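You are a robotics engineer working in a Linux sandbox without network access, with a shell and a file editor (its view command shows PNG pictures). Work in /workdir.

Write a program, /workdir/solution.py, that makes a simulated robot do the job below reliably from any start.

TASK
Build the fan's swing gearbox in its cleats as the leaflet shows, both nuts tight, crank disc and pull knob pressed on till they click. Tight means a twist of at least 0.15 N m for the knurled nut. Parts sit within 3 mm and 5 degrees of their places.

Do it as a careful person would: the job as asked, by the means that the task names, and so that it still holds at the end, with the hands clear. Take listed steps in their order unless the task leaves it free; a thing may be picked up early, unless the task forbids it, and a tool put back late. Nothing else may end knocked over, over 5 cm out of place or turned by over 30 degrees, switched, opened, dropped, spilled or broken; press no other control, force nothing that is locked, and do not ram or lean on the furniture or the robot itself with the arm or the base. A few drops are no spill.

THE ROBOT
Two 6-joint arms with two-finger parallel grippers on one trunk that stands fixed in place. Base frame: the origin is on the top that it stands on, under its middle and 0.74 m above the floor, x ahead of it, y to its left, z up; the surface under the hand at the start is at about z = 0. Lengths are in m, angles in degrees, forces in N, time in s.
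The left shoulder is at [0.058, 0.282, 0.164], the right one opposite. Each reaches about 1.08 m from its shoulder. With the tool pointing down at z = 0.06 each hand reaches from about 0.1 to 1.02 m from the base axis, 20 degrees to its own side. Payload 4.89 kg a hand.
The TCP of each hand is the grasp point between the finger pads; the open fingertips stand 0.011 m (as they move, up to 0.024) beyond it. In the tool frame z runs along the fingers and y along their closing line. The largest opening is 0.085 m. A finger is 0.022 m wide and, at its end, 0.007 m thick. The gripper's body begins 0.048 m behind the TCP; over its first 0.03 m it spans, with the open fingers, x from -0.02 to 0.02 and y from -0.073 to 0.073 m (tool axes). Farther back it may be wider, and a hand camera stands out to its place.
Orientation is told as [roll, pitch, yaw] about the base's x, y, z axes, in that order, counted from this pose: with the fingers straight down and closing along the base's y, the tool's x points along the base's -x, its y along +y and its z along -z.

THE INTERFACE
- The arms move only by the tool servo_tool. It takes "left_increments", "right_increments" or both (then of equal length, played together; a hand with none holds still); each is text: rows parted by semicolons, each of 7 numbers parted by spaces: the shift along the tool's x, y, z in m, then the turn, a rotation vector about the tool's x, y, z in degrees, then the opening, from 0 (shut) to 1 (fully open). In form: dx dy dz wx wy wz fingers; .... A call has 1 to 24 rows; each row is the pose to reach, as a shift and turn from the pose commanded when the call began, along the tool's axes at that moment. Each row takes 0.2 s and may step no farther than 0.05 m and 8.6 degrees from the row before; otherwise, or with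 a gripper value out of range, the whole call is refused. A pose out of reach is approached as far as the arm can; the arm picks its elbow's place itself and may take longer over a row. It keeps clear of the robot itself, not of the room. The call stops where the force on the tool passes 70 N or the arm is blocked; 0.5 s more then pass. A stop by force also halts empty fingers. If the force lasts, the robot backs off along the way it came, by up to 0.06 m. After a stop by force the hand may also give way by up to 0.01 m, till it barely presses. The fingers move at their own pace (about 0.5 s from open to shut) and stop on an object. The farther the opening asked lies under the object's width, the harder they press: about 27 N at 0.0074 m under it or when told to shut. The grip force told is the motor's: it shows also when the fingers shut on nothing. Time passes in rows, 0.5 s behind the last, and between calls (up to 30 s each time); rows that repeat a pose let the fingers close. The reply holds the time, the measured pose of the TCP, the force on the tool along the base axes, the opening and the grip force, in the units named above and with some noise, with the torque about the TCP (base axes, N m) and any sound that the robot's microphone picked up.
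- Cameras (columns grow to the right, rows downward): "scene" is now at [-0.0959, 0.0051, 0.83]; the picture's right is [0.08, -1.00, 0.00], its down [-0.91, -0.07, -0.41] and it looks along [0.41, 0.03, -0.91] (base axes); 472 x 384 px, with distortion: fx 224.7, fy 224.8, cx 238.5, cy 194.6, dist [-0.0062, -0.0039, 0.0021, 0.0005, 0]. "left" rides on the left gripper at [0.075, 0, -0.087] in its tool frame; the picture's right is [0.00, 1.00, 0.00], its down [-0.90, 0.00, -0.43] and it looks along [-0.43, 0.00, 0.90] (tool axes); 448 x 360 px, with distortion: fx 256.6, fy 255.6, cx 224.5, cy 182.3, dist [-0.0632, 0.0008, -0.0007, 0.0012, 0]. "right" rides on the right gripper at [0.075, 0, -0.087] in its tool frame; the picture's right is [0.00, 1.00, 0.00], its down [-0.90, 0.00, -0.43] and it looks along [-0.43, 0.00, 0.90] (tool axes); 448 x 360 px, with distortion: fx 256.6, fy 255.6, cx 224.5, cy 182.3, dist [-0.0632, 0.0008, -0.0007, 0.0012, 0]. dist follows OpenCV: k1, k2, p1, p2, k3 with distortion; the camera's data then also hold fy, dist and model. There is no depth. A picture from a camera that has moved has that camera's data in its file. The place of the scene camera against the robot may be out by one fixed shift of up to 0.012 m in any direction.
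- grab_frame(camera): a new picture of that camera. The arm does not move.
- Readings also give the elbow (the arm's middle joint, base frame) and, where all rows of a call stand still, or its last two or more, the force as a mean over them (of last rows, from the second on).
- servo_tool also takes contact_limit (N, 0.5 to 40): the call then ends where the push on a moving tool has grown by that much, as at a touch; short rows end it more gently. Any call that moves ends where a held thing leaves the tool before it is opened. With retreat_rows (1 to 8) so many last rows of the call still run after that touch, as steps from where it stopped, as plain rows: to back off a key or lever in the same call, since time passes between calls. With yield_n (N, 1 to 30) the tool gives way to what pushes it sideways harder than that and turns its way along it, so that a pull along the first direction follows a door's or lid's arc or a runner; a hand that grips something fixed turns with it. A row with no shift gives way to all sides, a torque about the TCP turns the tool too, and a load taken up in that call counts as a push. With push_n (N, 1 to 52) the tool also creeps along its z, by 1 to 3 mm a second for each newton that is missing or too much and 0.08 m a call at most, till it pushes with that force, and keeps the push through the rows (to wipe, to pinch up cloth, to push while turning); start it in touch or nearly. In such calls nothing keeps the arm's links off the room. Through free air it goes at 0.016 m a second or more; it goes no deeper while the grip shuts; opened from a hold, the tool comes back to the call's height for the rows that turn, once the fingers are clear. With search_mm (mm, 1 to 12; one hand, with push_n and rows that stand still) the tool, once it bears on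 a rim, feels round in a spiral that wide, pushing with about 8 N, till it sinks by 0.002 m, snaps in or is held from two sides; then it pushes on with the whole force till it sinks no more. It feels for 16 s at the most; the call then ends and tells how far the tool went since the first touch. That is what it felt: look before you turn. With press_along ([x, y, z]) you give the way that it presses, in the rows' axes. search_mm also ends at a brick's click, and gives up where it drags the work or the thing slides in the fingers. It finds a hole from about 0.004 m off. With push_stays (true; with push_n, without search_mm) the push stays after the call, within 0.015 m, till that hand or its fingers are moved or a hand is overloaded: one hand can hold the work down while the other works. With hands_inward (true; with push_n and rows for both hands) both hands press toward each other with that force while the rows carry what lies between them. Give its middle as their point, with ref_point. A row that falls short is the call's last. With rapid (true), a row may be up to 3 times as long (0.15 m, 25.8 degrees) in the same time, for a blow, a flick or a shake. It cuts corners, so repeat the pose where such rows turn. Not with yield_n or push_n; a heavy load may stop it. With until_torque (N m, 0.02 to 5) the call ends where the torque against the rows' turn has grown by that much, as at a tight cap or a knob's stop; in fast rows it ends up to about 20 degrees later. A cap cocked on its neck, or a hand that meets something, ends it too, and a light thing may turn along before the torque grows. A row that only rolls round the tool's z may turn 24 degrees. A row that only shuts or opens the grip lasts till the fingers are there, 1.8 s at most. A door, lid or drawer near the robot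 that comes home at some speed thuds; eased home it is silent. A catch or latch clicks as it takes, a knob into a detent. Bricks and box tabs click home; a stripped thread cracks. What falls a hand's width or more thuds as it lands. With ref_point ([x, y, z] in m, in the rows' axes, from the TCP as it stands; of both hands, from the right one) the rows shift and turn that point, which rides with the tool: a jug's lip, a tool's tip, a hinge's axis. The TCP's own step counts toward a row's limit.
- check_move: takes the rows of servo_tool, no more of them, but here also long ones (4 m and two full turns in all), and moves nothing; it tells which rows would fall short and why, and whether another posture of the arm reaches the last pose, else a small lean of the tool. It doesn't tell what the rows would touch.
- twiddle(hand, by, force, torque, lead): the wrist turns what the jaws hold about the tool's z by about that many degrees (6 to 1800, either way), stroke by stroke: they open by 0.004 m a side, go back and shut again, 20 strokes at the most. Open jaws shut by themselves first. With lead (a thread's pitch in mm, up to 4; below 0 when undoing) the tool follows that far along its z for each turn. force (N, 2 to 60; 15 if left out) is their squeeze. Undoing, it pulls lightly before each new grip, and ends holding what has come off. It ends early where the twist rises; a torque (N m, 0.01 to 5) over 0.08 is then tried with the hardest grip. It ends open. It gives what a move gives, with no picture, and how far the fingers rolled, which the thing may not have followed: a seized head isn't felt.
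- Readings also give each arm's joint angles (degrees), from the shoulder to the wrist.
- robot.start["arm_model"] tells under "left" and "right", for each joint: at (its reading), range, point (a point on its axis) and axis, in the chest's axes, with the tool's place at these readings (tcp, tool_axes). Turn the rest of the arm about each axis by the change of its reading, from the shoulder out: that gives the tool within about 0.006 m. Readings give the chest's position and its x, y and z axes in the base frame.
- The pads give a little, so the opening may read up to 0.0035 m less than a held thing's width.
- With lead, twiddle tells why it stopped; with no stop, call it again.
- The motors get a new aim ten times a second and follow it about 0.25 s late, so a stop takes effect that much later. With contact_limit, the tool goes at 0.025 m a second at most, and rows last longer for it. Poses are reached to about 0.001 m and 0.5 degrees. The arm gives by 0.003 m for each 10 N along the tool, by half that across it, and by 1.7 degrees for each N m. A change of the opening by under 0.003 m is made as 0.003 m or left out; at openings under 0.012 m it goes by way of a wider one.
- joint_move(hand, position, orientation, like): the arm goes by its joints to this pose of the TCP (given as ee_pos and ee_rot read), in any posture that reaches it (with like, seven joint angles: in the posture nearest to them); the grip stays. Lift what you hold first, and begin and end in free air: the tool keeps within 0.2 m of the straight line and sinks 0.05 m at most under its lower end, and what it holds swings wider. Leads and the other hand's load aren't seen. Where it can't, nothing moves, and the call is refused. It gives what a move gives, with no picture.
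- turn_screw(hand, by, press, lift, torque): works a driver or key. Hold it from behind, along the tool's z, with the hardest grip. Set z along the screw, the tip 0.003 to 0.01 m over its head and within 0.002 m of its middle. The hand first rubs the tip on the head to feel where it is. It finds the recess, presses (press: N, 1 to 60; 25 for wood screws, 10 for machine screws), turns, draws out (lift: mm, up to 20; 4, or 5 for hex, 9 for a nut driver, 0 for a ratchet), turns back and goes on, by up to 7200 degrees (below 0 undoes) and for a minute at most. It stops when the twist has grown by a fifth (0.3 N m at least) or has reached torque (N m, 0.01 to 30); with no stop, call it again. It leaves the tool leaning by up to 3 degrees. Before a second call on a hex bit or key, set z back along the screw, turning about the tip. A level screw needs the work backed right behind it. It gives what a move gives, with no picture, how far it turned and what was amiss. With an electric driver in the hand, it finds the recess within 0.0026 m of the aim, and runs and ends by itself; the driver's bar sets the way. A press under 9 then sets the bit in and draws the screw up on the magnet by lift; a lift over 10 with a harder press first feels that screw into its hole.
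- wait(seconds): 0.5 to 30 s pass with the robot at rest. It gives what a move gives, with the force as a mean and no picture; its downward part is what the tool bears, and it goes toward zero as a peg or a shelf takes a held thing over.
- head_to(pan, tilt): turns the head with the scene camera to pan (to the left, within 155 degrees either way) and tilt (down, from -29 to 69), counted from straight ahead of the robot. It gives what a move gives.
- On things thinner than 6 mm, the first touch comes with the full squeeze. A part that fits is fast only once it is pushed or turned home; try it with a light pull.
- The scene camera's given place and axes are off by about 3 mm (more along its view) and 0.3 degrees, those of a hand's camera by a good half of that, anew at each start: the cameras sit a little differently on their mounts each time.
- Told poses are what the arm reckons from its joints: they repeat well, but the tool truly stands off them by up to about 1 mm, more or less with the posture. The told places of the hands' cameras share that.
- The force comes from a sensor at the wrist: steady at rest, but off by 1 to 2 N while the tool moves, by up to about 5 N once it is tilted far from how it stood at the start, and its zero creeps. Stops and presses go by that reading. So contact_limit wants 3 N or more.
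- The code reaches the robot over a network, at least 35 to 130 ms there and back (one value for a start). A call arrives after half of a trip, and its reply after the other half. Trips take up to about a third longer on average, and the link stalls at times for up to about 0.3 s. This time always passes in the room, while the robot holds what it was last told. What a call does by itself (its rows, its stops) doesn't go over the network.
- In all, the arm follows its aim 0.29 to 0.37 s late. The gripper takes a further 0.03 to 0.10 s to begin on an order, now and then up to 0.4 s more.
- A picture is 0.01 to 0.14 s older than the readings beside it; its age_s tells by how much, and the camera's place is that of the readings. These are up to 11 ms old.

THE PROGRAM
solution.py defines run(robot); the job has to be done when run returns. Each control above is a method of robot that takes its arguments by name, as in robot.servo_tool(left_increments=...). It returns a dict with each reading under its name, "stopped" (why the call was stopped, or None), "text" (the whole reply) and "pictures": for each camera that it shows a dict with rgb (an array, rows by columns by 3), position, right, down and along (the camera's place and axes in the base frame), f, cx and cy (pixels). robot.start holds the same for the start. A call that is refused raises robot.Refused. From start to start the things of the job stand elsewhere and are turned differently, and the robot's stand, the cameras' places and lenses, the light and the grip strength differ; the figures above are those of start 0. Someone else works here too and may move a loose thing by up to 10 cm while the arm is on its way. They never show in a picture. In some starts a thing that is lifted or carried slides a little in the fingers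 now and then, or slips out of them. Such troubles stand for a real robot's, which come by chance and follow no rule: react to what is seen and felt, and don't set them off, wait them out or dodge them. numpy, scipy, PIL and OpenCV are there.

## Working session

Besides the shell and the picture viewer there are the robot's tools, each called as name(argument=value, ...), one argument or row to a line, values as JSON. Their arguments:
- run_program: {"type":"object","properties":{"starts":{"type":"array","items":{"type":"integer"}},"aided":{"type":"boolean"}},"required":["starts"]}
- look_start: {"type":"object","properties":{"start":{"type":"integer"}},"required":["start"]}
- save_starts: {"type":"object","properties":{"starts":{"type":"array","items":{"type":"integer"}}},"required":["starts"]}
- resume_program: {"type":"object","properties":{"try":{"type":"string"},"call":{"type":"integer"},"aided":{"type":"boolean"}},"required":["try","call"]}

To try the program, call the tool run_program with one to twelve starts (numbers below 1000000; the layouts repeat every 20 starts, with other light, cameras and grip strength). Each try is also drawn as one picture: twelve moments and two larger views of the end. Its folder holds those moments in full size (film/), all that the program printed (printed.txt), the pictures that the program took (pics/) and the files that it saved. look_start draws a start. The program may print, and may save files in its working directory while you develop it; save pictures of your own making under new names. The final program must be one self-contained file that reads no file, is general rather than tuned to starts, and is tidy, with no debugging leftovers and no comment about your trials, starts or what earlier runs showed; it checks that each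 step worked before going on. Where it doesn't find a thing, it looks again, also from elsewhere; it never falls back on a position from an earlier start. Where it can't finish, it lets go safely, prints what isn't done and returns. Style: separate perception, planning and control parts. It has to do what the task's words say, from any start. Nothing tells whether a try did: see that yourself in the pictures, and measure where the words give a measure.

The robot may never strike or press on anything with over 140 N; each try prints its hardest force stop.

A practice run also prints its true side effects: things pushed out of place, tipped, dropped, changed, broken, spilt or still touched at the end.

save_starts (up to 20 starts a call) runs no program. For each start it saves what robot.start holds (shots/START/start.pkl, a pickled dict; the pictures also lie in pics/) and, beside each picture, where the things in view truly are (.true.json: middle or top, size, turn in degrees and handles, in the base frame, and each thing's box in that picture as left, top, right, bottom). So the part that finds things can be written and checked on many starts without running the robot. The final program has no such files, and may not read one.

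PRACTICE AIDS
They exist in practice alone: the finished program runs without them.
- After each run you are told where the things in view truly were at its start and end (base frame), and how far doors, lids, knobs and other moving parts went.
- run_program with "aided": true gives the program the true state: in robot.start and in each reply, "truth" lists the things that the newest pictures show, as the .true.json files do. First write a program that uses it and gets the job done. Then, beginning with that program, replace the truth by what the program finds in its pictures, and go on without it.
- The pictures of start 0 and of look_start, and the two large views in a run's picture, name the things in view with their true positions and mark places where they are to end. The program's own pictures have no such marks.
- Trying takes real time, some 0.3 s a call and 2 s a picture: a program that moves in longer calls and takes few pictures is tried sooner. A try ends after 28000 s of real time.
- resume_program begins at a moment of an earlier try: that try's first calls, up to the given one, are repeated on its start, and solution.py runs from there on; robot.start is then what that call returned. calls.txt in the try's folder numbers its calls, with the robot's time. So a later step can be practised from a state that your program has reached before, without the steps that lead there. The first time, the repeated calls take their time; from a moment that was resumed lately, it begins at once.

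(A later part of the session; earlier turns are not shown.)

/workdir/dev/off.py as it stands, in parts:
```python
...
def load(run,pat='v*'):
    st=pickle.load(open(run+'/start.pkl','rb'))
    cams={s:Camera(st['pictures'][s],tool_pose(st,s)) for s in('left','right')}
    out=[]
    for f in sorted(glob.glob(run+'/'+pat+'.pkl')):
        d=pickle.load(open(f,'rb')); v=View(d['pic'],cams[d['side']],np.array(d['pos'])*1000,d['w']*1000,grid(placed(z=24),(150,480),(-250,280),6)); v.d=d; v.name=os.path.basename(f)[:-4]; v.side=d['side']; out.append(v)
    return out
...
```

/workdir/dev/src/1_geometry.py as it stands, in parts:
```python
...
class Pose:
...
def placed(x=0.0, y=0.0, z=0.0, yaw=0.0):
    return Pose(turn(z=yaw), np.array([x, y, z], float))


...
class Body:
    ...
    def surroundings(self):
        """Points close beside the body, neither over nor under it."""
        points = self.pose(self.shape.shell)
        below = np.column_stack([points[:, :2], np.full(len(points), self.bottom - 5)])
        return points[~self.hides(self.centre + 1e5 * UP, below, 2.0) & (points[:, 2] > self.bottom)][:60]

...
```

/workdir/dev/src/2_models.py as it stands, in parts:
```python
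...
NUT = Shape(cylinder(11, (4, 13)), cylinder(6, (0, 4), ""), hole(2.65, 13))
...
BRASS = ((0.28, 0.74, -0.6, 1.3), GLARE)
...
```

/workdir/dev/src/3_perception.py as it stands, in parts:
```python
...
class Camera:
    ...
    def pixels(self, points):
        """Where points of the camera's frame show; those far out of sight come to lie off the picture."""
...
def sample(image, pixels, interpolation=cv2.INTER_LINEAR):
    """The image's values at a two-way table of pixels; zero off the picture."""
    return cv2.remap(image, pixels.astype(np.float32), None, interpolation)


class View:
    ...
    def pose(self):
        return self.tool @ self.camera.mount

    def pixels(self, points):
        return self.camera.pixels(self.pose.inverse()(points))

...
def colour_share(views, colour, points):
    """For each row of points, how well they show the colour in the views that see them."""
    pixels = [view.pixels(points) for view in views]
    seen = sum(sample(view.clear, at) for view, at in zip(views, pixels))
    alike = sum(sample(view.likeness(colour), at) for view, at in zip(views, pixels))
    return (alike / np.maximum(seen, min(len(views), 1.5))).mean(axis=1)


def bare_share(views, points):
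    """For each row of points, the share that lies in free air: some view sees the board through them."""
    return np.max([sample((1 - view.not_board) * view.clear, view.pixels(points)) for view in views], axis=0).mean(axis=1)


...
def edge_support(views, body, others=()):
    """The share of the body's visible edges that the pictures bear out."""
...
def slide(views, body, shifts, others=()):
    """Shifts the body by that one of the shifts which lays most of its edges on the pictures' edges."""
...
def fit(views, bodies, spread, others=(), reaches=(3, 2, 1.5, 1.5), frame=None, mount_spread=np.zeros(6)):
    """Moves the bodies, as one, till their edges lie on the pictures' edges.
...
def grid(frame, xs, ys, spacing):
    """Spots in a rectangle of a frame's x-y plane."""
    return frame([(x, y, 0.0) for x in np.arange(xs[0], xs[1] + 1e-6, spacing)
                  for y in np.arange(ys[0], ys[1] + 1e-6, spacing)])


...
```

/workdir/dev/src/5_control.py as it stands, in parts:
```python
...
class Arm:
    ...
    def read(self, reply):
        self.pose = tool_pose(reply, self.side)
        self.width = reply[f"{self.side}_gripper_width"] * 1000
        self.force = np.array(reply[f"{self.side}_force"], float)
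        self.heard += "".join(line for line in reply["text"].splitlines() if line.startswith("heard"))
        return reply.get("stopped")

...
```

```bash
cd /workdir; cat dev/src/6_job.py; cat dev/wrap.py dev/off.py dev/build.sh dev/mont.py
```

```text
# ======================================================================================================================
# The job
# ======================================================================================================================

NUT_PITCH = 0.8
NUT_TORQUE = 0.25
SEAT_PUSH = 14.0
TRIES = 8
FEELING = [(0, 0), (0, 0), (1, 0), (-1, 0), (0, 1), (0, -1), (2, 1), (-2, -1), (-1, 2), (1, -2), (2, -1), (-2, 1)]


class Builder:
    """Works through the leaflet, one arm at a time; the other waits over its end of the board."""

    def __init__(self, robot):
        self.arms = [Arm(robot, "left"), Arm(robot, "right")]
        self.arm = None
        self.bench = None
        self.frames = {}    # for each arm, where it reckons the cleats to be
        self.held = None    # the part in the fingers, in the tool's frame
        self.done = []

    # ---- Getting about

    @property
    def floor(self):
        return max(body.top for body in self.bench.bodies()) + HEADROOM

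    def route(self, goal, start=None):
        """A way to the goal, over everything, that the arm can go; None if there is none."""
        arm, hanging = self.arm, hand(round(min(self.arm.width, FULLY_OPEN))).corners
        if self.held:
            hanging = np.vstack([hanging, self.held.pose(self.held.shape.corners)])
        return next((way for way in routes(arm.aim, goal, hanging, self.floor) if arm.reaches(*way)), None)

    def travel(self, goal):
        way = self.route(goal)
        return way is not None and not self.arm.move(*way)

    def park(self):
        side = self.bench.cleats.pose.p[1] + self.arm.sign * 300
        if not any(self.travel(Pose(tool_axes(0), np.array([x, side, 300.0]))) for x in (430, 480, 380)):
            raise Unfinished(f"the {self.arm.side} arm cannot get out of the way")

    def use(self, arm):
        if arm is not self.arm:
            if self.arm:
                self.park()
            self.arm = arm
            self.bench.shift_to(self.frames.get(arm, self.bench.cleats.pose))

    def arm_for(self, place):
        return self.arms[0 if place[1] > self.bench.case.pose.p[1] else 1]

    # ---- Looking

    def look(self):
        return self.arm.look(self.bench.spots(8))

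    def look_at(self, target, yaws, distance=55, leans=(0, 15, 30)):
        """Pictures of a target from those of the yaws that the arm can reach."""
        if self.arm.opening < FULLY_OPEN:
            self.arm.set_fingers(FULLY_OPEN)
        yaws = sorted(yaws, reverse=tool_yaw(self.arm.aim) > 0)
        return [self.look() for yaw in yaws
                if any(self.travel(pose) for pose in view_poses(target, yaw, distance, self.floor, leans))]

    def survey(self):
        """Pictures of the working arm's half of the board."""
        frame, views = self.bench.cleats.pose, []
        toward = self.arm.sign * np.sign(frame.R[1, 0])
        for x, y, yaw in ((70, 50, 0), (100, 160, -30), (210, 140, 40), (225, 45, 0), (160, 40, -60)):
            views += self.look_at(frame([toward * x, y, 0]), [yaw * self.arm.sign], 170, (8, 20, 30))
        return views

    def find_bench(self):
        """Looks down from high up, farther and farther out, till the case shows."""
        table, views = grid(placed(z=20), (150, 600), (-280, 280), 8), []
        for arm in self.arms:
            arm.set_fingers(FULLY_OPEN)
        for x, y in ((300, 220), (450, 130), (300, 60), (520, 300)):
            for arm in self.arms:
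                aside = Pose(tool_axes(0), np.array([430, arm.sign * 290, max(320, arm.pose.p[2])]))
                if arm.reaches(aside):
                    arm.move(aside)
            for arm in self.arms:
                aside, pose = arm.aim, Pose(tool_axes(0, (0, 15, 0)), np.array([x, arm.sign * y, 310.0]))
                if arm.reaches(pose) and not arm.move(pose):
                    views.append(arm.look(table))
                    arm.move(aside)
            pose = find_case(views) if views else None
            if pose:
                return Bench(pose)
        raise Unfinished("the case was not found")

    def feel_board(self):
        """The board's height, by a touch of the shut fingers on a bare spot."""
        arm, bench = self.arm, self.bench
        arm.set_fingers(0)
        for spot in free_spots(bench, bench.case.pose([0, 0, 0]) + [60, arm.sign * 30, 0], 15):
            if self.travel(Pose(tool_axes(0), spot + (fingertip(0) + 40) * UP)):
                touched = arm.descend(34, 5, step=3) or arm.descend(12, 4, step=0.7)
                height = arm.pose.p[2] - fingertip(0)
                arm.rise(70, step=20)
                if touched and abs(height - bench.level) < 3:
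                    return height
        raise Unfinished("the board is not where it seemed")

    def prepare(self):
        """Finds the case and the parts, and calibrates each arm with its camera."""
        self.bench = bench = self.find_bench()
        for arm in self.arms[::-1]:
            self.use(arm)
            views = self.look_at(bench.case.pose([0, 0, 15]), (-70, 0, 70), 90)
            views += self.look_at(bench.case.pose([0, 0, 15]), (0,), 105, (22,))
            bench.shift_to(calibrate(views, bench.case.pose))
            wide = self.survey()
            bench.shift_to(calibrate(views + wide, bench.case.pose))
            bench.discover(wide)
            self.frames[arm] = calibrate(views + wide, bench.case.pose, self.feel_board())
            bench.shift_to(self.frames[arm])

    def locate(self, step):
        """Measures the step's part from close by, searching ever more widely if it is not where it was."""
        bench = self.bench
        for attempt in range(5):
            if step in bench.loose:
                place = bench.loose[step].centre
                self.use(self.arm_for(place))
                views = self.look_at(place, (-50, 0, 50))
                if views and bench.confirm(views, step):
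                    return
            else:
                self.use(self.arm if attempt < 3 else self.arms[self.arm is self.arms[0]])
                views = self.survey()
            bench.loose.pop(step, None)
            if views:
                bench.discover(views)
        raise Unfinished(f"the {step.part.name} was not found")

    def inspect(self):
        views = self.look_at(self.bench.case.pose([0, 0, 25]), (-50, 0, 50))
        if not views:
            raise Unfinished("the case cannot be looked at")
        self.bench.follow_case(views)
        return views

    # ---- Handling

    def first_in_reach(self, grasps):
        """The first of the grasps whose pick and put the working arm reaches."""
        known = {}

        def in_reach(pose):
            key = tuple(np.round([*pose.p / 10, *pose.R[:2].ravel() * 10]))
            if key not in known:
                known[key] = self.route(pose) is not None
            return known[key]

        return next((grasp for grasp in grasps if in_reach(grasp.pick) and in_reach(grasp.put)), None)

    def holds(self, width):
        return abs(self.arm.width - width) < 2.8

    def let_go(self, width):
        self.arm.set_fingers(width + RELEASE_SPARE)
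        self.held = None
        self.arm.rise(12, step=3)
        self.arm.rise(max(0, self.floor + fingertip(0) - self.arm.pose.p[2]), step=20)

    def take(self, step, grasp):
        """Takes the part and lifts it. False if it was not there to be taken."""
        arm, part, body = self.arm, step.part, self.bench.loose[step]
        arm.set_fingers(grasp.width + grasp.spare)
        above = grasp.pick.at_height(max(self.floor + fingertip(0), grasp.pick.p[2] + 10))
        if not self.travel(above):
            return False
        if arm.descend(above.p[2] - grasp.pick.p[2] - 1, 6, step=3) or not arm.settle(grasp.pick, grasp.hold.p):
            self.let_go(arm.opening - RELEASE_SPARE)
            return False
        hold = arm.pose.inverse() @ body.pose
        arm.set_fingers(grasp.width - 9)
        if not self.holds(grasp.width):
            self.let_go(max(arm.width, grasp.width))
            return False
        if part.across is not None:  # Flat faces square up between the pads.
            hold = Pose(grasp.hold.R, hold.p)
        self.held = Body(part.shape, hold.shifted([0, -hold([0, 0, part.tip])[1], 0]))
        del self.bench.loose[step]
        return not arm.rise(12, step=3) and not arm.move(arm.aim.shifted(15 * UP)) and self.holds(grasp.width)

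    def gauge(self, part):
        """Measures the part in the fingers anew. False if it does not show where it should."""
        hold, support = measure_hold(self.look(), part, self.held.pose)
        self.held.pose = hold
        return support > 0.25

    def lower(self, step, grasp):
        """Lowers the held part onto its seat, feeling round where it does not go in at once."""
        arm, part = self.arm, step.part
        rest = grasp.goal.shifted(part.proud * UP)
        over = part.lead - part.proud + 3
        if not self.gauge(part) or not self.travel(rest.shifted((over + 8) * UP) @ self.held.pose.inverse()):
            return False
        for x, y in FEELING:
            if not self.holds(grasp.width) or not self.gauge(part):
                return False
            hold = self.held.pose
            arm.settle(rest.shifted([x, y, over]) @ hold.inverse(), hold.p)
            arm.descend(over + 1.5, SEAT_PUSH, step=1 if over < 22 else 1.5)
            left = arm.pose(hold.p)[2] - rest.p[2]
            if left < 1.3:
                return self.holds(grasp.width)
            arm.rise(over + 2 - left, step=3)
        return False

    def set_down(self, step, goal, width):
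        """Sets the held part down on the board by touch."""
        arm, hold = self.arm, self.held.pose
        if not self.travel(goal.shifted(25 * UP) @ hold.inverse()):
            return False
        arm.descend(18, 5, step=3) or arm.descend(15, 4)
        self.bench.loose[step] = Body(step.part.shape, placed(*arm.pose(hold.p)[:2], self.bench.level, goal.yaw))
        self.let_go(width + PICK_SPARE - RELEASE_SPARE)
        return True

    def put_aside(self, step, width):
        """Frees the hand, which may still hold the step's part."""
        if self.held and self.holds(width):
            pose = self.arm.pose @ self.held.pose
            for spot in free_spots(self.bench, pose.p + [80, self.arm.sign * 40, 0], self.held.shape.radius):
                if self.set_down(step, placed(*spot, pose.yaw), width):
                    return
            raise Unfinished(f"there is no place to set the {step.part.name} down")
        if self.held:
            self.let_go(width)

    def rearrange(self, step):
        """Moves a part that cannot go straight to its seat to a free spot, where it can be taken anew."""
        bench, body = self.bench, self.bench.loose[step]
        seat_in_reach = any(self.route(pose) for pose, _ in holding_poses(
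            step.part, Body(step.part.shape, bench.seat(step)), step.part.width, step.part.tip))
        side = self.arm.sign if seat_in_reach else -self.arm.sign
        spots = free_spots(bench, bench.case.pose.p + [90, side * 70, 0], body.shape.radius, without=body)
        for spot in [spot for spot in spots if self.arm_for(spot).sign == side][:4]:
            grasp = self.first_in_reach(moving_grasps(bench, step, spot))
            if grasp:
                if not (self.take(step, grasp) and self.set_down(step, grasp.goal, grasp.width)):
                    self.put_aside(step, grasp.width)
                return
        raise Unfinished(f"the {step.part.name} cannot be taken where it lies")

    # ---- Fastening

    def tighten(self, step, proud):
        """Runs a nut down till it stops against the torque. False if it never does."""
        arm, part, seat = self.arm, step.part, self.bench.seat(step)
        for _ in range(6):
            tips = seat([0, 0, proud + part.tip])
            arm.settle(Pose(tool_axes(np.clip(tool_yaw(arm.aim), -90, 90)), tips + fingertip(part.width) * UP))
            rolled, stopped = arm.twiddle(1080, NUT_PITCH, NUT_TORQUE)
            proud = max(0.0, proud - rolled / 360 * NUT_PITCH)
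            if stopped and "torque asked for" in stopped:
                return True
        return False

    def press(self, most):
        """Presses down by short steps till a part clicks, or the push reaches `most`."""
        arm, unloaded = self.arm, self.arm.force[2]
        for _ in range(int(most / 5) + 3):
            if arm.heard or arm.force[2] - unloaded > most:
                break
            arm.move(arm.aim.shifted(-2 * UP), step=1)
        arm.move(arm.aim.at_height(arm.pose.p[2]), step=2)
        return bool(arm.heard)

    def press_on_top(self, step):
        """Presses a part home with the shut fingertips, beside the crank pin where there is one."""
        top = self.bench.seat(step)([-4, 0, 13.8] if step.part is CRANK_DISC else [0, 0, 30])
        self.arm.set_fingers(0)
        axes = tool_axes(wrapped(self.bench.case.pose.yaw + 90, 180))
        if not self.travel(Pose(axes, top + (fingertip(0) + 12) * UP)):
            return False
        clicked = self.arm.descend(14, 5) and self.press(40)
        self.arm.rise(30)
        return clicked

    def fasten(self, step):
        """Makes the lowered part fast, if it is one that is, and lets it go."""
        part, fast = step.part, True
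        if part.fastening == "thread":
            self.arm.set_fingers(part.width + PICK_SPARE)
            self.held = None
            fast = self.tighten(step, part.proud)
            self.let_go(part.width + RELEASE_SPARE)
            return fast
        if part.fastening == "snap":
            fast = self.press(22)
        self.let_go(part.width)
        return fast or self.press_on_top(step)

    # ---- The steps

    def attempt(self, step):
        """One try at a step. True if the part ends on its seat."""
        bench, part = self.bench, step.part
        self.locate(step)
        grasp = self.first_in_reach(fitting_grasps(bench, step))
        if grasp is None:
            self.rearrange(step)
            return False
        self.arm.heard = ""
        if not (self.take(step, grasp) and self.lower(step, grasp)):
            self.put_aside(step, grasp.width)
            return False
        bench.fitted[step] = Body(part.shape, bench.seat(step))
        fast = self.fasten(step)
        misfit = bench.misfit(self.inspect(), step)
        if fast and misfit and misfit[1] < 2 and misfit[2] < 4:
            return True
        raise Unfinished(f"the {part.name} does not sit right")

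    def build(self):
        self.prepare()
        for step in LEAFLET:
            if not any(self.attempt(step) for _ in range(TRIES)):
                raise Unfinished(f"the {step.part.name} would not go on")
            self.done.append(step)
            print(f"{step.part.name}: fitted")

    def withdraw(self):
        """Leaves the hands empty and clear of the work."""
        if self.held:
            self.put_aside(LEAFLET[len(self.done)], self.arm.width)
        if self.arm:
            self.park()


def run(robot):
    builder = Builder(robot)
    for stage in (builder.build, builder.withdraw):
        try:
            stage()
        except (Unfinished, robot.Refused) as trouble:
            print(f"Stopped: {trouble}.")
    left = [step.part.name for step in LEAFLET if step not in builder.done]
    print("Not done: " + ", ".join(left) + "." if left else "The gearbox is built.")


# ---- development wrapper (logs pictures and truth)
import pickle as _pk, time as _tm
np.set_printoptions(precision=1,suppress=True,linewidth=200)
_L=open('log.txt','w')
def _say(*a): print('%4.0f v%03d'%(_R.last['t'],_R.n-1),*a,file=_L,flush=True)
class _Log:
    def __init__(s,r): s._r=r; s.start=r.start; s.Refused=r.Refused; s.n=0; s.last=r.start; s.truth=[]; s.calls=0; _pk.dump(r.start,open('start.pkl','wb'))
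    def __getattr__(s,name):
        f=getattr(s._r,name)
        def call(**kw):
            s.calls+=1
            rep=f(**kw)
            if name=='grab_frame':
                c=kw['camera']; s.truth=rep.get('truth') or []
                _pk.dump({'pic':rep['pictures'][c],'side':c,'pos':s.last[c+'_ee_pos'],'rot':s.last[c+'_ee_rot'],'w':s.last[c+'_gripper_width'],'truth':s.truth,'t':s.last['t'],'call':s.calls,'mount':[(a.camera.mount.R,a.camera.mount.p) for a in _B.arms if a.side==c][0],'held':_B.held and (_B.held.pose.R,_B.held.pose.p)},open('v%03d.pkl'%s.n,'wb')); s.n+=1
            elif 'left_ee_pos' in rep:
                s.last=rep
                ex=[l[:150] for l in rep['text'].split('\n') if not l.startswith(('t:','left','right','chest','head','strokes')) and 'changed by as much as was asked' not in l]
                if ex: _say('   >>',name,s.calls,ex)
            return rep
        return call
def _tr(name,near):
    T=[t for t in _R.truth if name in t['name']]
    if not T: return ''
    t=min(T,key=lambda t:np.hypot(*(np.array(t['centre'][:2])*1000-near[:2])))
    return ' TRUE %s z%d yaw %d tilt %d'%([round(v*1000) for v in t['centre'][:2]],round(t['foot_top_z'][0]*1000),t['yaw'],t['tilt'])
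def _ps(p): return '%s yaw %.1f tilt %.1f'%(p.p,p.yaw,p.tilt)
def _hook(owner,name,after):
    f=owner[name] if isinstance(owner,dict) else getattr(owner,name)
    def g(*a,**k):
        r=f(*a,**k); after(r,*a,**k); return r
    if isinstance(owner,dict): owner[name]=g
    else: setattr(owner,name,g)
def _q(views,b,col,others): return 'e%.2f c%.2f b%.2f'%(edge_support(views,b,others),colour_share(views,col,b.pose(b.shape.core)[None])[0],bare_share(views,b.surroundings()[None])[0])
_hook(globals(),'calibrate',lambda r,v,*a:len(a)>1 and _say('calib',_ps(r),'was z %.1f'%a[0].p[2],(v[0].camera.told.inverse()@v[0].camera.mount).p,len(v)))
_hook(Bench,'discover',lambda r,s,v:_say('discover',{st.part.name.split()[-1]+str(i):b.pose.p[:2].round().astype(int).tolist() for i,(st,b) in enumerate(s.loose.items())}))
_hook(Bench,'confirm',lambda r,s,v,st:_say('confirm',st.part.name,len(v),r and _ps(r.pose)+' '+_q(v,r,st.part.colour,s.bodies())+_tr(st.part.name,r.pose.p)))
_hook(Bench,'misfit',lambda r,s,v,st:_say('misfit',st.part.name,r and '%s %.1fdeg e%.2f'%((s.seat(st).inverse()@r[0].pose).p,r[2],edge_support(v,r[0],s.bodies(s.fitted.get(st)))),'case',(s.cleats.pose.inverse()@s.case.pose).p[:2],'%.1f'%wrapped(s.case.pose.yaw-s.cleats.pose.yaw,180),_tr(st.part.name,s.seat(st).p)))
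_hook(globals(),'measure_hold',lambda r,v,part,h:_say('  hold d',r[0].p-h.p,rotation_vector(r[0].R@h.R.T),'e%.2f'%r[1],'est',_ps(v.tool@r[0]),_tr(part.name,v.tool.p)))
_hook(Builder,'take',lambda r,s,st,g:_say('take',r,'yaw %.0f -> %.0f'%(tool_yaw(g.pick),tool_yaw(g.put)),'hold',g.hold.p,'w %.1f'%s.arm.width,'call',_R.calls))
_hook(Arm,'descend',lambda r,s,d,l,step=1:l==SEAT_PUSH and _B.held and _say('  descend',r,'foot',(_B.bench.case.pose.inverse()@s.pose@_B.held.pose).p,'F',s.force))
for _n in('lower','fasten','rearrange','put_aside','press_on_top','tighten'): _hook(Builder,_n,lambda r,s,*a,_n=_n:(r is not True or _n=='press_on_top') and _say(_n,r,'call',_R.calls))
_init=Builder.__init__
def _i(s,r):
    global _B; _B=s; _init(s,r)
Builder.__init__=_i
_run=run
def run(robot):
    global _R; _R=_Log(robot); t=_tm.time(); c=_tm.process_time()
    import io,contextlib
    out=io.StringIO()
    with contextlib.redirect_stdout(out): _run(_R)
    _say(out.getvalue().replace(': fitted\n',', ')); print(out.getvalue().split('fitted\n')[-1],'real %.0f cpu %.0f'%(_tm.time()-t,_tm.process_time()-c))
import sys,pickle,glob,cv2,numpy as np
np.set_printoptions(precision=2,suppress=True,linewidth=200)
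import os
src=''.join(open(f).read() for f in sorted(glob.glob('/workdir/dev/src/*.py')))
exec(compile(src,'src','exec'))
def load(run,pat='v*'):
    st=pickle.load(open(run+'/start.pkl','rb'))
    cams={s:Camera(st['pictures'][s],tool_pose(st,s)) for s in('left','right')}
    out=[]
    for f in sorted(glob.glob(run+'/'+pat+'.pkl')):
        d=pickle.load(open(f,'rb')); v=View(d['pic'],cams[d['side']],np.array(d['pos'])*1000,d['w']*1000,grid(placed(z=24),(150,480),(-250,280),6)); v.d=d; v.name=os.path.basename(f)[:-4]; v.side=d['side']; out.append(v)
    return out
SH={'worm shaft':WORM,'bearing block':BLOCK,'large crank gear':GEAR,'pinion spindle':SPINDLE,'worm wheel':WHEEL,'clutch ring':RING,'gearbox cover':COVER,'knurled nut':NUT,'crank disc':DISC,'pull knob':KNOB,'gear case':CASE}
def truths(v):
    return [(t['name'],Body(SH[t['name']],placed(t['centre'][0]*1000,t['centre'][1]*1000,t['foot_top_z'][0]*1000,t['yaw']))) for t in v.d['truth'] if t['name'] in SH]
def draw(v,bodies,sc=5,pad=8,full=False):
    pts=[v.pixels(b.pose(b.shape.outline(b.pose.inverse()(v.pose.p))[:,:3])) for b in bodies]
    uv=np.vstack(pts); lo=np.clip(uv.min(0)-pad,0,[440,350]).astype(int); hi=np.clip(uv.max(0)+pad,lo+5,[448,360]).astype(int)
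    if full: lo=np.array([0,0]); hi=np.array([448,360])
    rgb=v.d['pic']['rgb'].copy(); rgb[v.clear==0,0]=np.minimum(255,rgb[v.clear==0,0].astype(int)+50)
    im=cv2.resize(rgb[lo[1]:hi[1],lo[0]:hi[0],::-1].copy(),None,fx=sc,fy=sc,interpolation=cv2.INTER_CUBIC)
    for a,b in((uv-lo+.5)*sc-.5): cv2.circle(im,(int(round(a)),int(round(b))),1 if sc>3 else 0,(0,255,0),-1)
    return im[::-1,::-1]
def sheet(ims,W=1800,out='/tmp/a.png'):
    rows=[[]];w=0
    for i in ims:
        i=i[:,:W]
        if w+i.shape[1]>W: rows.append([]);w=0
        rows[-1].append(i);w+=i.shape[1]
    o=[]
    for r in rows:
        h=max(i.shape[0] for i in r); x=np.hstack([np.pad(i,((0,h-i.shape[0]),(0,0),(0,0))) for i in r]); o.append(np.pad(x,((0,0),(0,W-x.shape[1]),(0,0))))
    cv2.imwrite(out,np.vstack(o))
cd /workdir; if [ "$1" = clean ]; then cat dev/src/*.py > solution.py; else cat dev/src/*.py dev/wrap.py > solution.py; fi; python -m py_compile solution.py && (python -m pyflakes solution.py 2>/dev/null | head -5; true)
import sys,pickle,cv2,numpy as np
# mont.py out scale cols rot files...
out,sc,cols,rot=sys.argv[1],float(sys.argv[2]),int(sys.argv[3]),int(sys.argv[4])
ims=[]
for f in sys.argv[5:]:
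    im=pickle.load(open(f,'rb'))['pic']['rgb'][...,::-1] if f.endswith('pkl') else cv2.imread(f)
    if rot: im=im[::-1,::-1]
    im=cv2.resize(np.ascontiguousarray(im),None,fx=sc,fy=sc,interpolation=cv2.INTER_CUBIC)
    cv2.putText(im,f.split('/')[-1][:-4],(4,16),0,0.55,(0,255,255),1); ims.append(im)
h=max(i.shape[0] for i in ims); w=max(i.shape[1] for i in ims)
ims=[np.pad(i,((0,h-i.shape[0]),(0,w-i.shape[1]),(0,0))) for i in ims]
while len(ims)%cols: ims.append(ims[0]*0)
cv2.imwrite(out,np.vstack([np.hstack(ims[r:r+cols]) for r in range(0,len(ims),cols)]))
```

```bash
cd /workdir; cat runs/017_start4/log.txt | cut -c1-220; ls runs/017_start4 | head -20; python dev/mont.py /tmp/a.png 1.2 3 1 runs/017_start4/v{100,101,102,108,109,110}.pkl
```

```text
  42 v010 discover {'cover0': [317, -185], 'knob1': [217, -220], 'disc2': [217, -160], 'nut3': [267, -285], 'nut4': [207, -285]}
  64 v010 calib [242.1 -35.1  24.1] yaw -90.0 tilt 0.0 was z 24.0 [ 0.2  0.7 -1.5] 9
  96 v019 discover {'cover0': [318, -185], 'knob1': [218, -220], 'disc2': [218, -160], 'nut3': [268, -285], 'nut4': [208, -285], 'shaft5': [227, 85], 'gear6': [322, 90], 'wheel7': [217, 220], 'block8': [262, 150], 'block
 113 v019 calib [242.3 -35.1  23.9] yaw -90.0 tilt 0.0 was z 24.6 [-2.   0.1  0.3] 9
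 124 v022 confirm worm shaft 3 [226.8  85.1  32.7] yaw 90.1 tilt 0.0 e0.61 c0.69 b0.75 TRUE [227, 85] z33 yaw -90 tilt 0
 140 v022 take True yaw -90 -> -90 hold [ 0.   0.  16.8] w 72.0 call 102
 140 v023   hold d [-0.3  0.1  0. ] [-0.9  0.1  0.2] e0.56 est [226.4  85.2  59.7] yaw 89.8 tilt 0.8  TRUE [226, 85] z59 yaw -90 tilt 0
 143 v024   hold d [ 0.2 -0.1  0. ] [ 0.7 -0.1 -0.2] e0.60 est [241.8  -3.1  54.7] yaw 90.0 tilt 0.7  TRUE [242, -3] z54 yaw -90 tilt 1
 147 v024   descend False foot [-31.6  -0.3  13.6] F [0.3 0.5 2.6]
 161 v027 misfit worm shaft [ 0.1 -0.   0.4] 0.8deg e0.70 case [-0.  -0.1] 0.0  TRUE [242, -4] z38 yaw -90 tilt 0
 169 v030 confirm bearing block 3 [262.2 150.3  24. ] yaw 90.0 tilt 0.0 e0.68 c0.70 b0.94 TRUE [262, 150] z24 yaw -90 tilt 0
 183 v030 take True yaw 0 -> 0 hold [ 0.   0.  26.8] w 22.8 call 140
 183 v031   hold d [ 0. -0.  0.] [ 0.1  0.6 -0. ] e0.83 est [262.1 150.3  51.1] yaw 90.0 tilt 0.7  TRUE [262, 150] z51 yaw -90 tilt 0
 185 v032   hold d [0. 0. 0.] [0.  0.2 0.1] e0.73 est [260.7  -3.2  64.7] yaw 90.0 tilt 0.3  TRUE [261, -3] z65 yaw -90 tilt 1
 190 v032   descend False foot [-31.6  18.9  23.4] F [0.8 0.9 3.3]
 203 v035 misfit bearing block [-0.   0.3  0.5] 1.8deg e0.70 case [ 0.1 -0.1] 0.0  TRUE [261, -4] z47 yaw -90 tilt 0
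 212 v038 confirm bearing block 3 [207.2 150.1  24. ] yaw 89.9 tilt 0.0 e0.68 c0.71 b0.94 TRUE [207, 150] z24 yaw -90 tilt 0
 226 v038 take True yaw -0 -> 0 hold [ 0.   0.  26.8] w 22.8 call 178
 226 v039   hold d [-0.2 -0.1 -0. ] [ 0.5 -0.9 -0.2] e0.75 est [207.3 149.9  50.9] yaw 90.1 tilt 0.9  TRUE [207, 150] z51 yaw -90 tilt 0
 228 v040   hold d [-0.3  0.  -0. ] [-0.6 -1.3  0.2] e0.81 est [223.   -3.2  64.7] yaw 90.0 tilt 1.4  TRUE [223, -3] z65 yaw -90 tilt 1
 232 v040   descend False foot [-31.4 -18.9  23.4] F [0.2 1.2 5.4]
 247 v043 misfit bearing block [-0.2  0.   0.3] 1.6deg e0.66 case [-0.1 -0.5] 0.2  TRUE [223, -4] z47 yaw -90 tilt 0
 255 v046 confirm large crank gear 3 [322.1  90.1  24. ] yaw -0.0 tilt 0.0 e0.53 c0.86 b0.96 TRUE [322, 90] z24 yaw -90 tilt 0
 269 v046 take True yaw 0 -> 0 hold [ 0.   0.  42.1] w 14.1 call 216
 269 v047   hold d [-0.6 -0.3  0.2] [ 0.6 -1.2  0. ] e0.69 est [322.5  89.2  51. ] yaw -0.0 tilt 1.2  TRUE [322, 90] z51 yaw -90 tilt 0
 271 v048   hold d [0.2 0.1 0.1] [-0.1  0.3  0. ] e0.57 est [241.3 -53.1  57.4] yaw 0.0 tilt 0.4  TRUE [241, -53] z57 yaw -90 tilt 1
 278 v048   descend False foot [18.2 -0.3  6. ] F [1.  0.8 2.2]
 292 v051 misfit large crank gear [ 0.1 -0.1  0.7] 1.2deg e0.54 case [ 0.  -0.5] 0.0  TRUE [241, -53] z30 yaw -90 tilt 0
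 306 v056 discover {'cover0': [318, -185], 'knob1': [217, -220], 'disc2': [217, -160], 'nut3': [268, -285], 'nut4': [208, -285], 'wheel5': [217, 220], 'ring6': [287, 220], 'spindle7': [327, 160]}
 314 v059 confirm pinion spindle 3 [327.1 160.   23.9] yaw 0.0 tilt 0.0 e0.63 c0.71 b1.00 TRUE [327, 160] z24 yaw -90 tilt 0
 327 v059 take True yaw 0 -> 0 hold [ 0.   0.  58.1] w 6.1 call 269
 327 v060   hold d [-0.1 -0.   0. ] [ 0.  -0.9  0. ] e0.69 est [326.9 159.7  50.7] yaw -0.0 tilt 0.8  TRUE [327, 160] z51 yaw -90 tilt 0
 329 v061   hold d [ 0.2  0.1 -0. ] [-0.1  0.3 -0. ] e0.70 est [240.8 -25.   48.8] yaw 0.0 tilt 0.5  TRUE [241, -25] z49 yaw -90 tilt 1
 335 v061   descend False foot [-9.9 -0.4  5. ] F [0.2 1.5 5.4]
 349 v064 misfit pinion spindle [ 0.1 -0.6 -0.6] 0.4deg e0.57 case [ 0.2 -0.4] 0.0  TRUE [241, -25] z29 yaw -90 tilt 0
 358 v067 confirm worm wheel 3 [217.2 220.   24. ] yaw -0.0 tilt 0.0 e0.61 c0.72 b0.79 TRUE [217, 220] z24 yaw -90 tilt 0
 372 v067 take True yaw 0 -> 90 hold [-3.5  0.  34.6] w 16.0 call 308
 372 v068   hold d [ 0.2 -0.2  0.1] [ 0.6  0.2 -0. ] e0.64 est [217.  219.9  50.8] yaw -0.0 tilt 0.6  TRUE [217, 220] z51 yaw -90 tilt 2
 376 v069   hold d [-0.6 -0.1 -0.1] [ 0.4 -1.5 -0. ] e0.58 est [241.2 -25.   91.3] yaw 89.8 tilt 1.4  TRUE [241, -25] z91 yaw 0 tilt 1
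 387 v069   descend False foot [-10.1   0.3  14.8] F [0.3 0.6 4.9]
 401 v072 misfit worm wheel [ 0.3  0.4 -0.1] 1.0deg e0.57 case [-0.  -0.4] 0.0  TRUE [242, -26] z39 yaw 0 tilt 0
 410 v075 confirm clutch ring 3 [287.  220.   23.9] yaw -0.0 tilt 0.0 e0.81 c0.75 b1.00 TRUE [287, 220] z24 yaw -90 tilt 0
 425 v075 take True yaw 0 -> -90 hold [ 3.5  0.  25.8] w 19.9 call 348
 425 v076   hold d [-0.6  0.1  0.1] [-1.3 -0.2  0. ] e0.65 est [287.8 220.5  50.5] yaw -0.0 tilt 1.3  TRUE [288, 220] z51 yaw -90 tilt 0
 429 v077   hold d [-0.5 -0.   0.1] [-0.6 -0.1  0. ] e0.70 est [241.4 -25.9  91.2] yaw -89.8 tilt 0.7  TRUE [241, -25] z92 yaw -180 tilt 1
 437 v077   descend False foot [-9.4 -0.1 29.3] F [1.6 0.  0.8]
 451 v080 misfit clutch ring [-0.3 -0.  -0.2] 0.9deg e0.67 case [ 0.1 -0.6] -0.0  TRUE [242, -25] z54 yaw -180 tilt 0
 465 v083 confirm cover 3 [ 317.2 -185.    24.5] yaw -90.0 tilt 0.0 e0.88 c0.64 b0.65 TRUE [317, -185] z24 yaw -90 tilt 0
 479 v083 take True yaw 90 -> 90 hold [ 0.   0.  33.1] w 58.0 call 392
 479 v084   hold d [0.1 0.  0.3] [ 0.2 -0.4 -0.1] e0.90 est [ 316.9 -184.7   51.9] yaw -90.0 tilt 0.3  TRUE [317, -185] z51 yaw -90 tilt 0
 482 v085   hold d [0.  0.1 0.1] [-0.2  0.2 -0.1] e0.89 est [240.9 -35.4  73.6] yaw -90.0 tilt 0.3  TRUE [241, -35] z73 yaw -90 tilt 0
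 490 v085   descend False foot [-0.1 -0.1 12.5] F [-0.6 -1.2  5.1]
 504 v088 misfit cover [-0.  -0.1  0.7] 0.1deg e0.81 case [-0.1 -0.4] 0.0  TRUE [241, -35] z36 yaw -90 tilt 0
 513 v091 confirm knurled nut 3 [ 267.1 -285.1   24. ] yaw -0.0 tilt 0.0 e0.67 c0.41 b0.98 TRUE [267, -285] z24 yaw -90 tilt 0
 528 v091 take True yaw 0 -> 0 hold [ 0.   0.  27.8] w 22.8 call 432
 528 v092   hold d [0.2 0.1 0. ] [ 0.  -0.4  0. ] e0.62 est [ 267.1 -285.3   50.8] yaw -0.0 tilt 0.4  TRUE [267, -285] z50 yaw -90 tilt 0
 530 v093   hold d [-0.2 -0.1  0. ] [ 0.5 -1.6  0. ] e0.62 est [241.8 -90.4  85.6] yaw -0.0 tilt 1.7  TRUE [242, -90] z85 yaw -90 tilt 0
 534 v093   descend False foot [55.1 -0.1 47.1] F [-0.8 -0.6  6.8]
 598 v093    >> twiddle 441 ['fingers rolled: 1010.0']
 659 v093    >> twiddle 443 ['fingers rolled: 920.0']
 696 v093    >> twiddle 445 ['fingers rolled: 259.0', 'stopped: the twist at the wrist rose to the torque asked for']
 709 v096 misfit knurled nut [-0.4 -0.3  0.5] 1.7deg e0.71 case [-0.4  0.2] -0.6  TRUE [241, -90] z66 yaw -119 tilt 0
 718 v099 confirm knurled nut 3 [ 207.1 -285.    24.1] yaw -0.0 tilt 0.0 e0.68 c0.47 b0.99 TRUE [207, -285] z24 yaw -90 tilt 0
 749 v099 take True yaw -0 -> -0 hold [-1.   0.  27.8] w 22.8 call 655
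 760 v099 rearrange None call 662
 770 v102 confirm knurled nut 3 None
 770 v102 discover {'knob0': [217, -220], 'disc1': [217, -160]}
 785 v107 discover {'knob0': [217, -220], 'disc1': [217, -160], 'nut2': [325, -113]}
 793 v110 confirm knurled nut 3 None
 793 v110 discover {'knob0': [217, -220], 'disc1': [217, -160]}
 811 v115 discover {'knob0': [217, -220], 'disc1': [217, -160], 'nut2': [325, -113]}
 823 v118 confirm knurled nut 3 None
 823 v118 discover {'knob0': [217, -220], 'disc1': [217, -160]}
 826 v118 worm shaft, bearing block, bearing block, large crank gear, pinion spindle, worm wheel, clutch ring, cover, knurled nut, Stopped: the knurled nut was not found.
Not done: knurled nut, crank disc, pull knob.

calls.txt
film
film.png
log.txt
pics
printed.txt
solution.py
start.pkl
v000.pkl
v001.pkl
v002.pkl
v003.pkl
v004.pkl
v005.pkl
v006.pkl
v007.pkl
v008.pkl
v009.pkl
v010.pkl
v011.pkl
```

View /tmp/a.png

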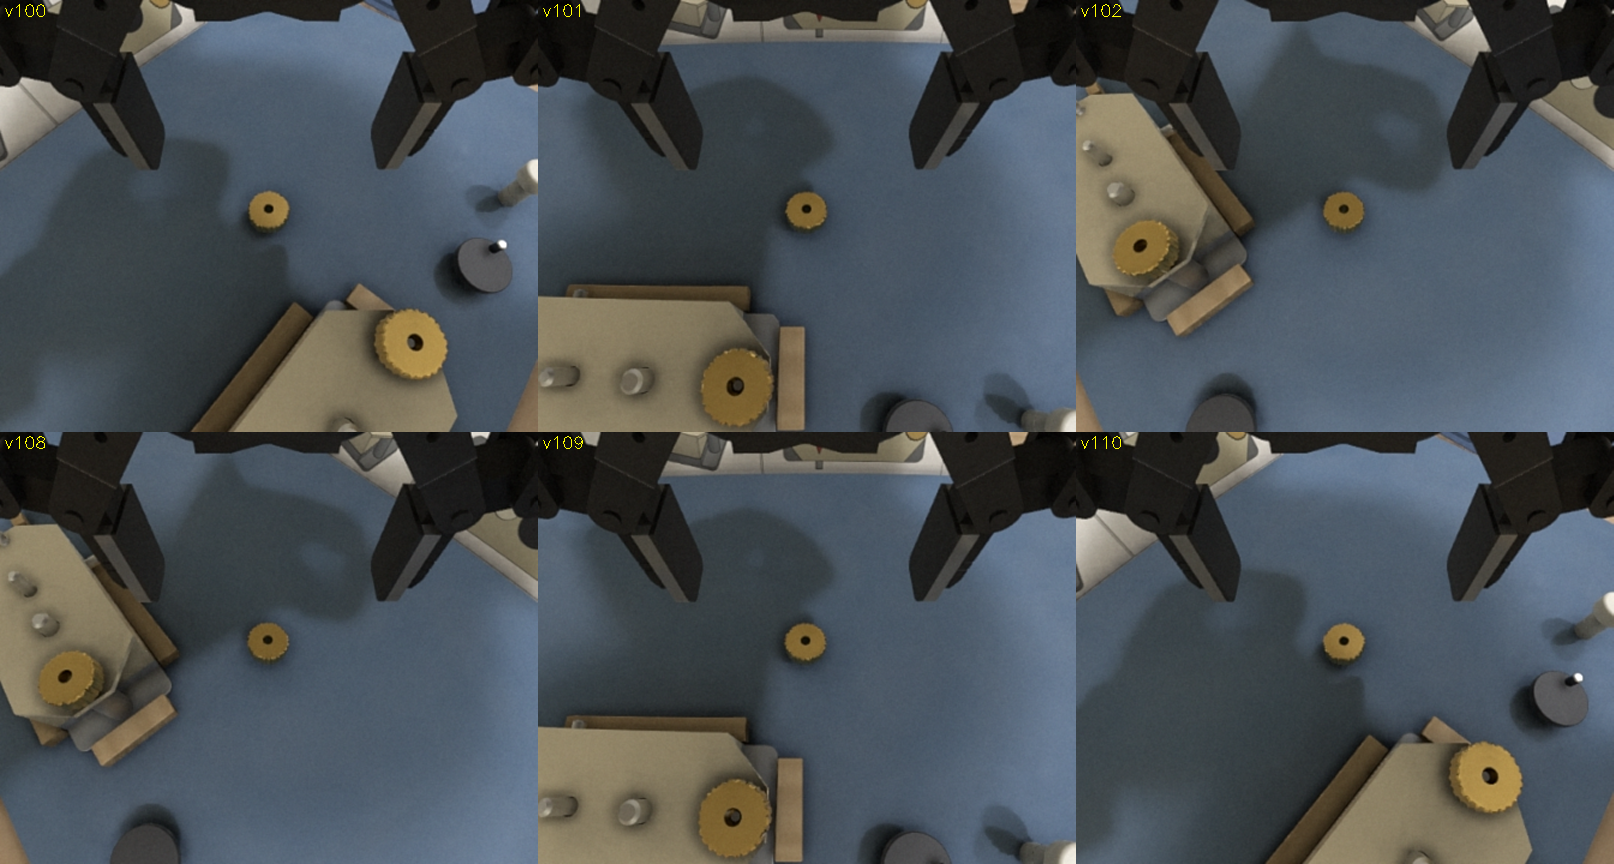

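```bash
cd /workdir; cat > /tmp/t1.py <<'E'
exec(open('/workdir/dev/off.py').read())
V=load('runs/017_start4','v10[0-2]')
for v in V: v.camera.mount=Pose(*v.d['mount'])
b=Body(NUT,placed(325,-113,24))
b=slide(V,b,grid(placed(),(-6,6),(-6,6),1)); fit(V,[b],(3,3,.1,0,0,0))
print(b.pose.p,edge_support(V,b),colour_share(V,BRASS,b.pose(NUT.core)[None]),bare_share(V,b.surroundings()[None]))
for v in V:
    px=v.pixels(b.pose(NUT.core))[None]
    c=sample(v.colours,px)[0]; print(np.percentile(c,[10,50,90],axis=0).T.round(2).tolist(), np.median(sample(v.d['pic']['rgb'],px)[0],axis=0))
    for p in ([325,-80,24],[360,-113,24],[325,-160,24],[300,-170,24]):
        px=v.pixels(np.array([p],float))[None]; print('   ',sample(v.colours,px)[0,0],sample(v.d['pic']['rgb'],px)[0,0],sample(v.not_board,px)[0,0])
E
python /tmp/t1.py
```

```text
[ 325.2  -112.95   24.01] 0.7408934150262769 [0.34] [0.98]
[[-0.39, 0.14, 0.25], [0.33, 0.35, 0.36], [0.83, 0.88, 0.92]] [140.5 113.   59.5]
    [-0.34  0.01  0.1 ] [51 61 62] 0.0
    [-0.17  0.01  0.04] [62 71 80] 0.0
    [ 0.03  0.01 -0.01] [ 75  87 103] 0.0
    [0.04 0.01 0.01] [ 76  89 103] 0.0
[[-0.31, 0.03, 0.06], [0.35, 0.36, 0.37], [0.89, 0.96, 0.98]] [124.   98.5  48.5]
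    [-0.35  0.04  0.1 ] [49 56 60] 0.0
    [-0.15 -0.    0.03] [60 71 80] 0.0
    [0.03 0.01 0.01] [72 84 98] 0.0
    [0.02 0.01 0.01] [72 84 97] 0.0
[[-0.5, -0.1, -0.08], [0.34, 0.37, 0.38], [0.88, 0.96, 0.99]] [122.5  97.   47. ]
    [-0.37  0.02  0.1 ] [54 63 67] 0.0
    [-0.25  0.01  0.05] [62 74 80] 0.0
    [0.02 0.   0.  ] [ 81  96 110] 0.0
    [0.04 0.02 0.  ] [ 84  97 114] 0.0
```

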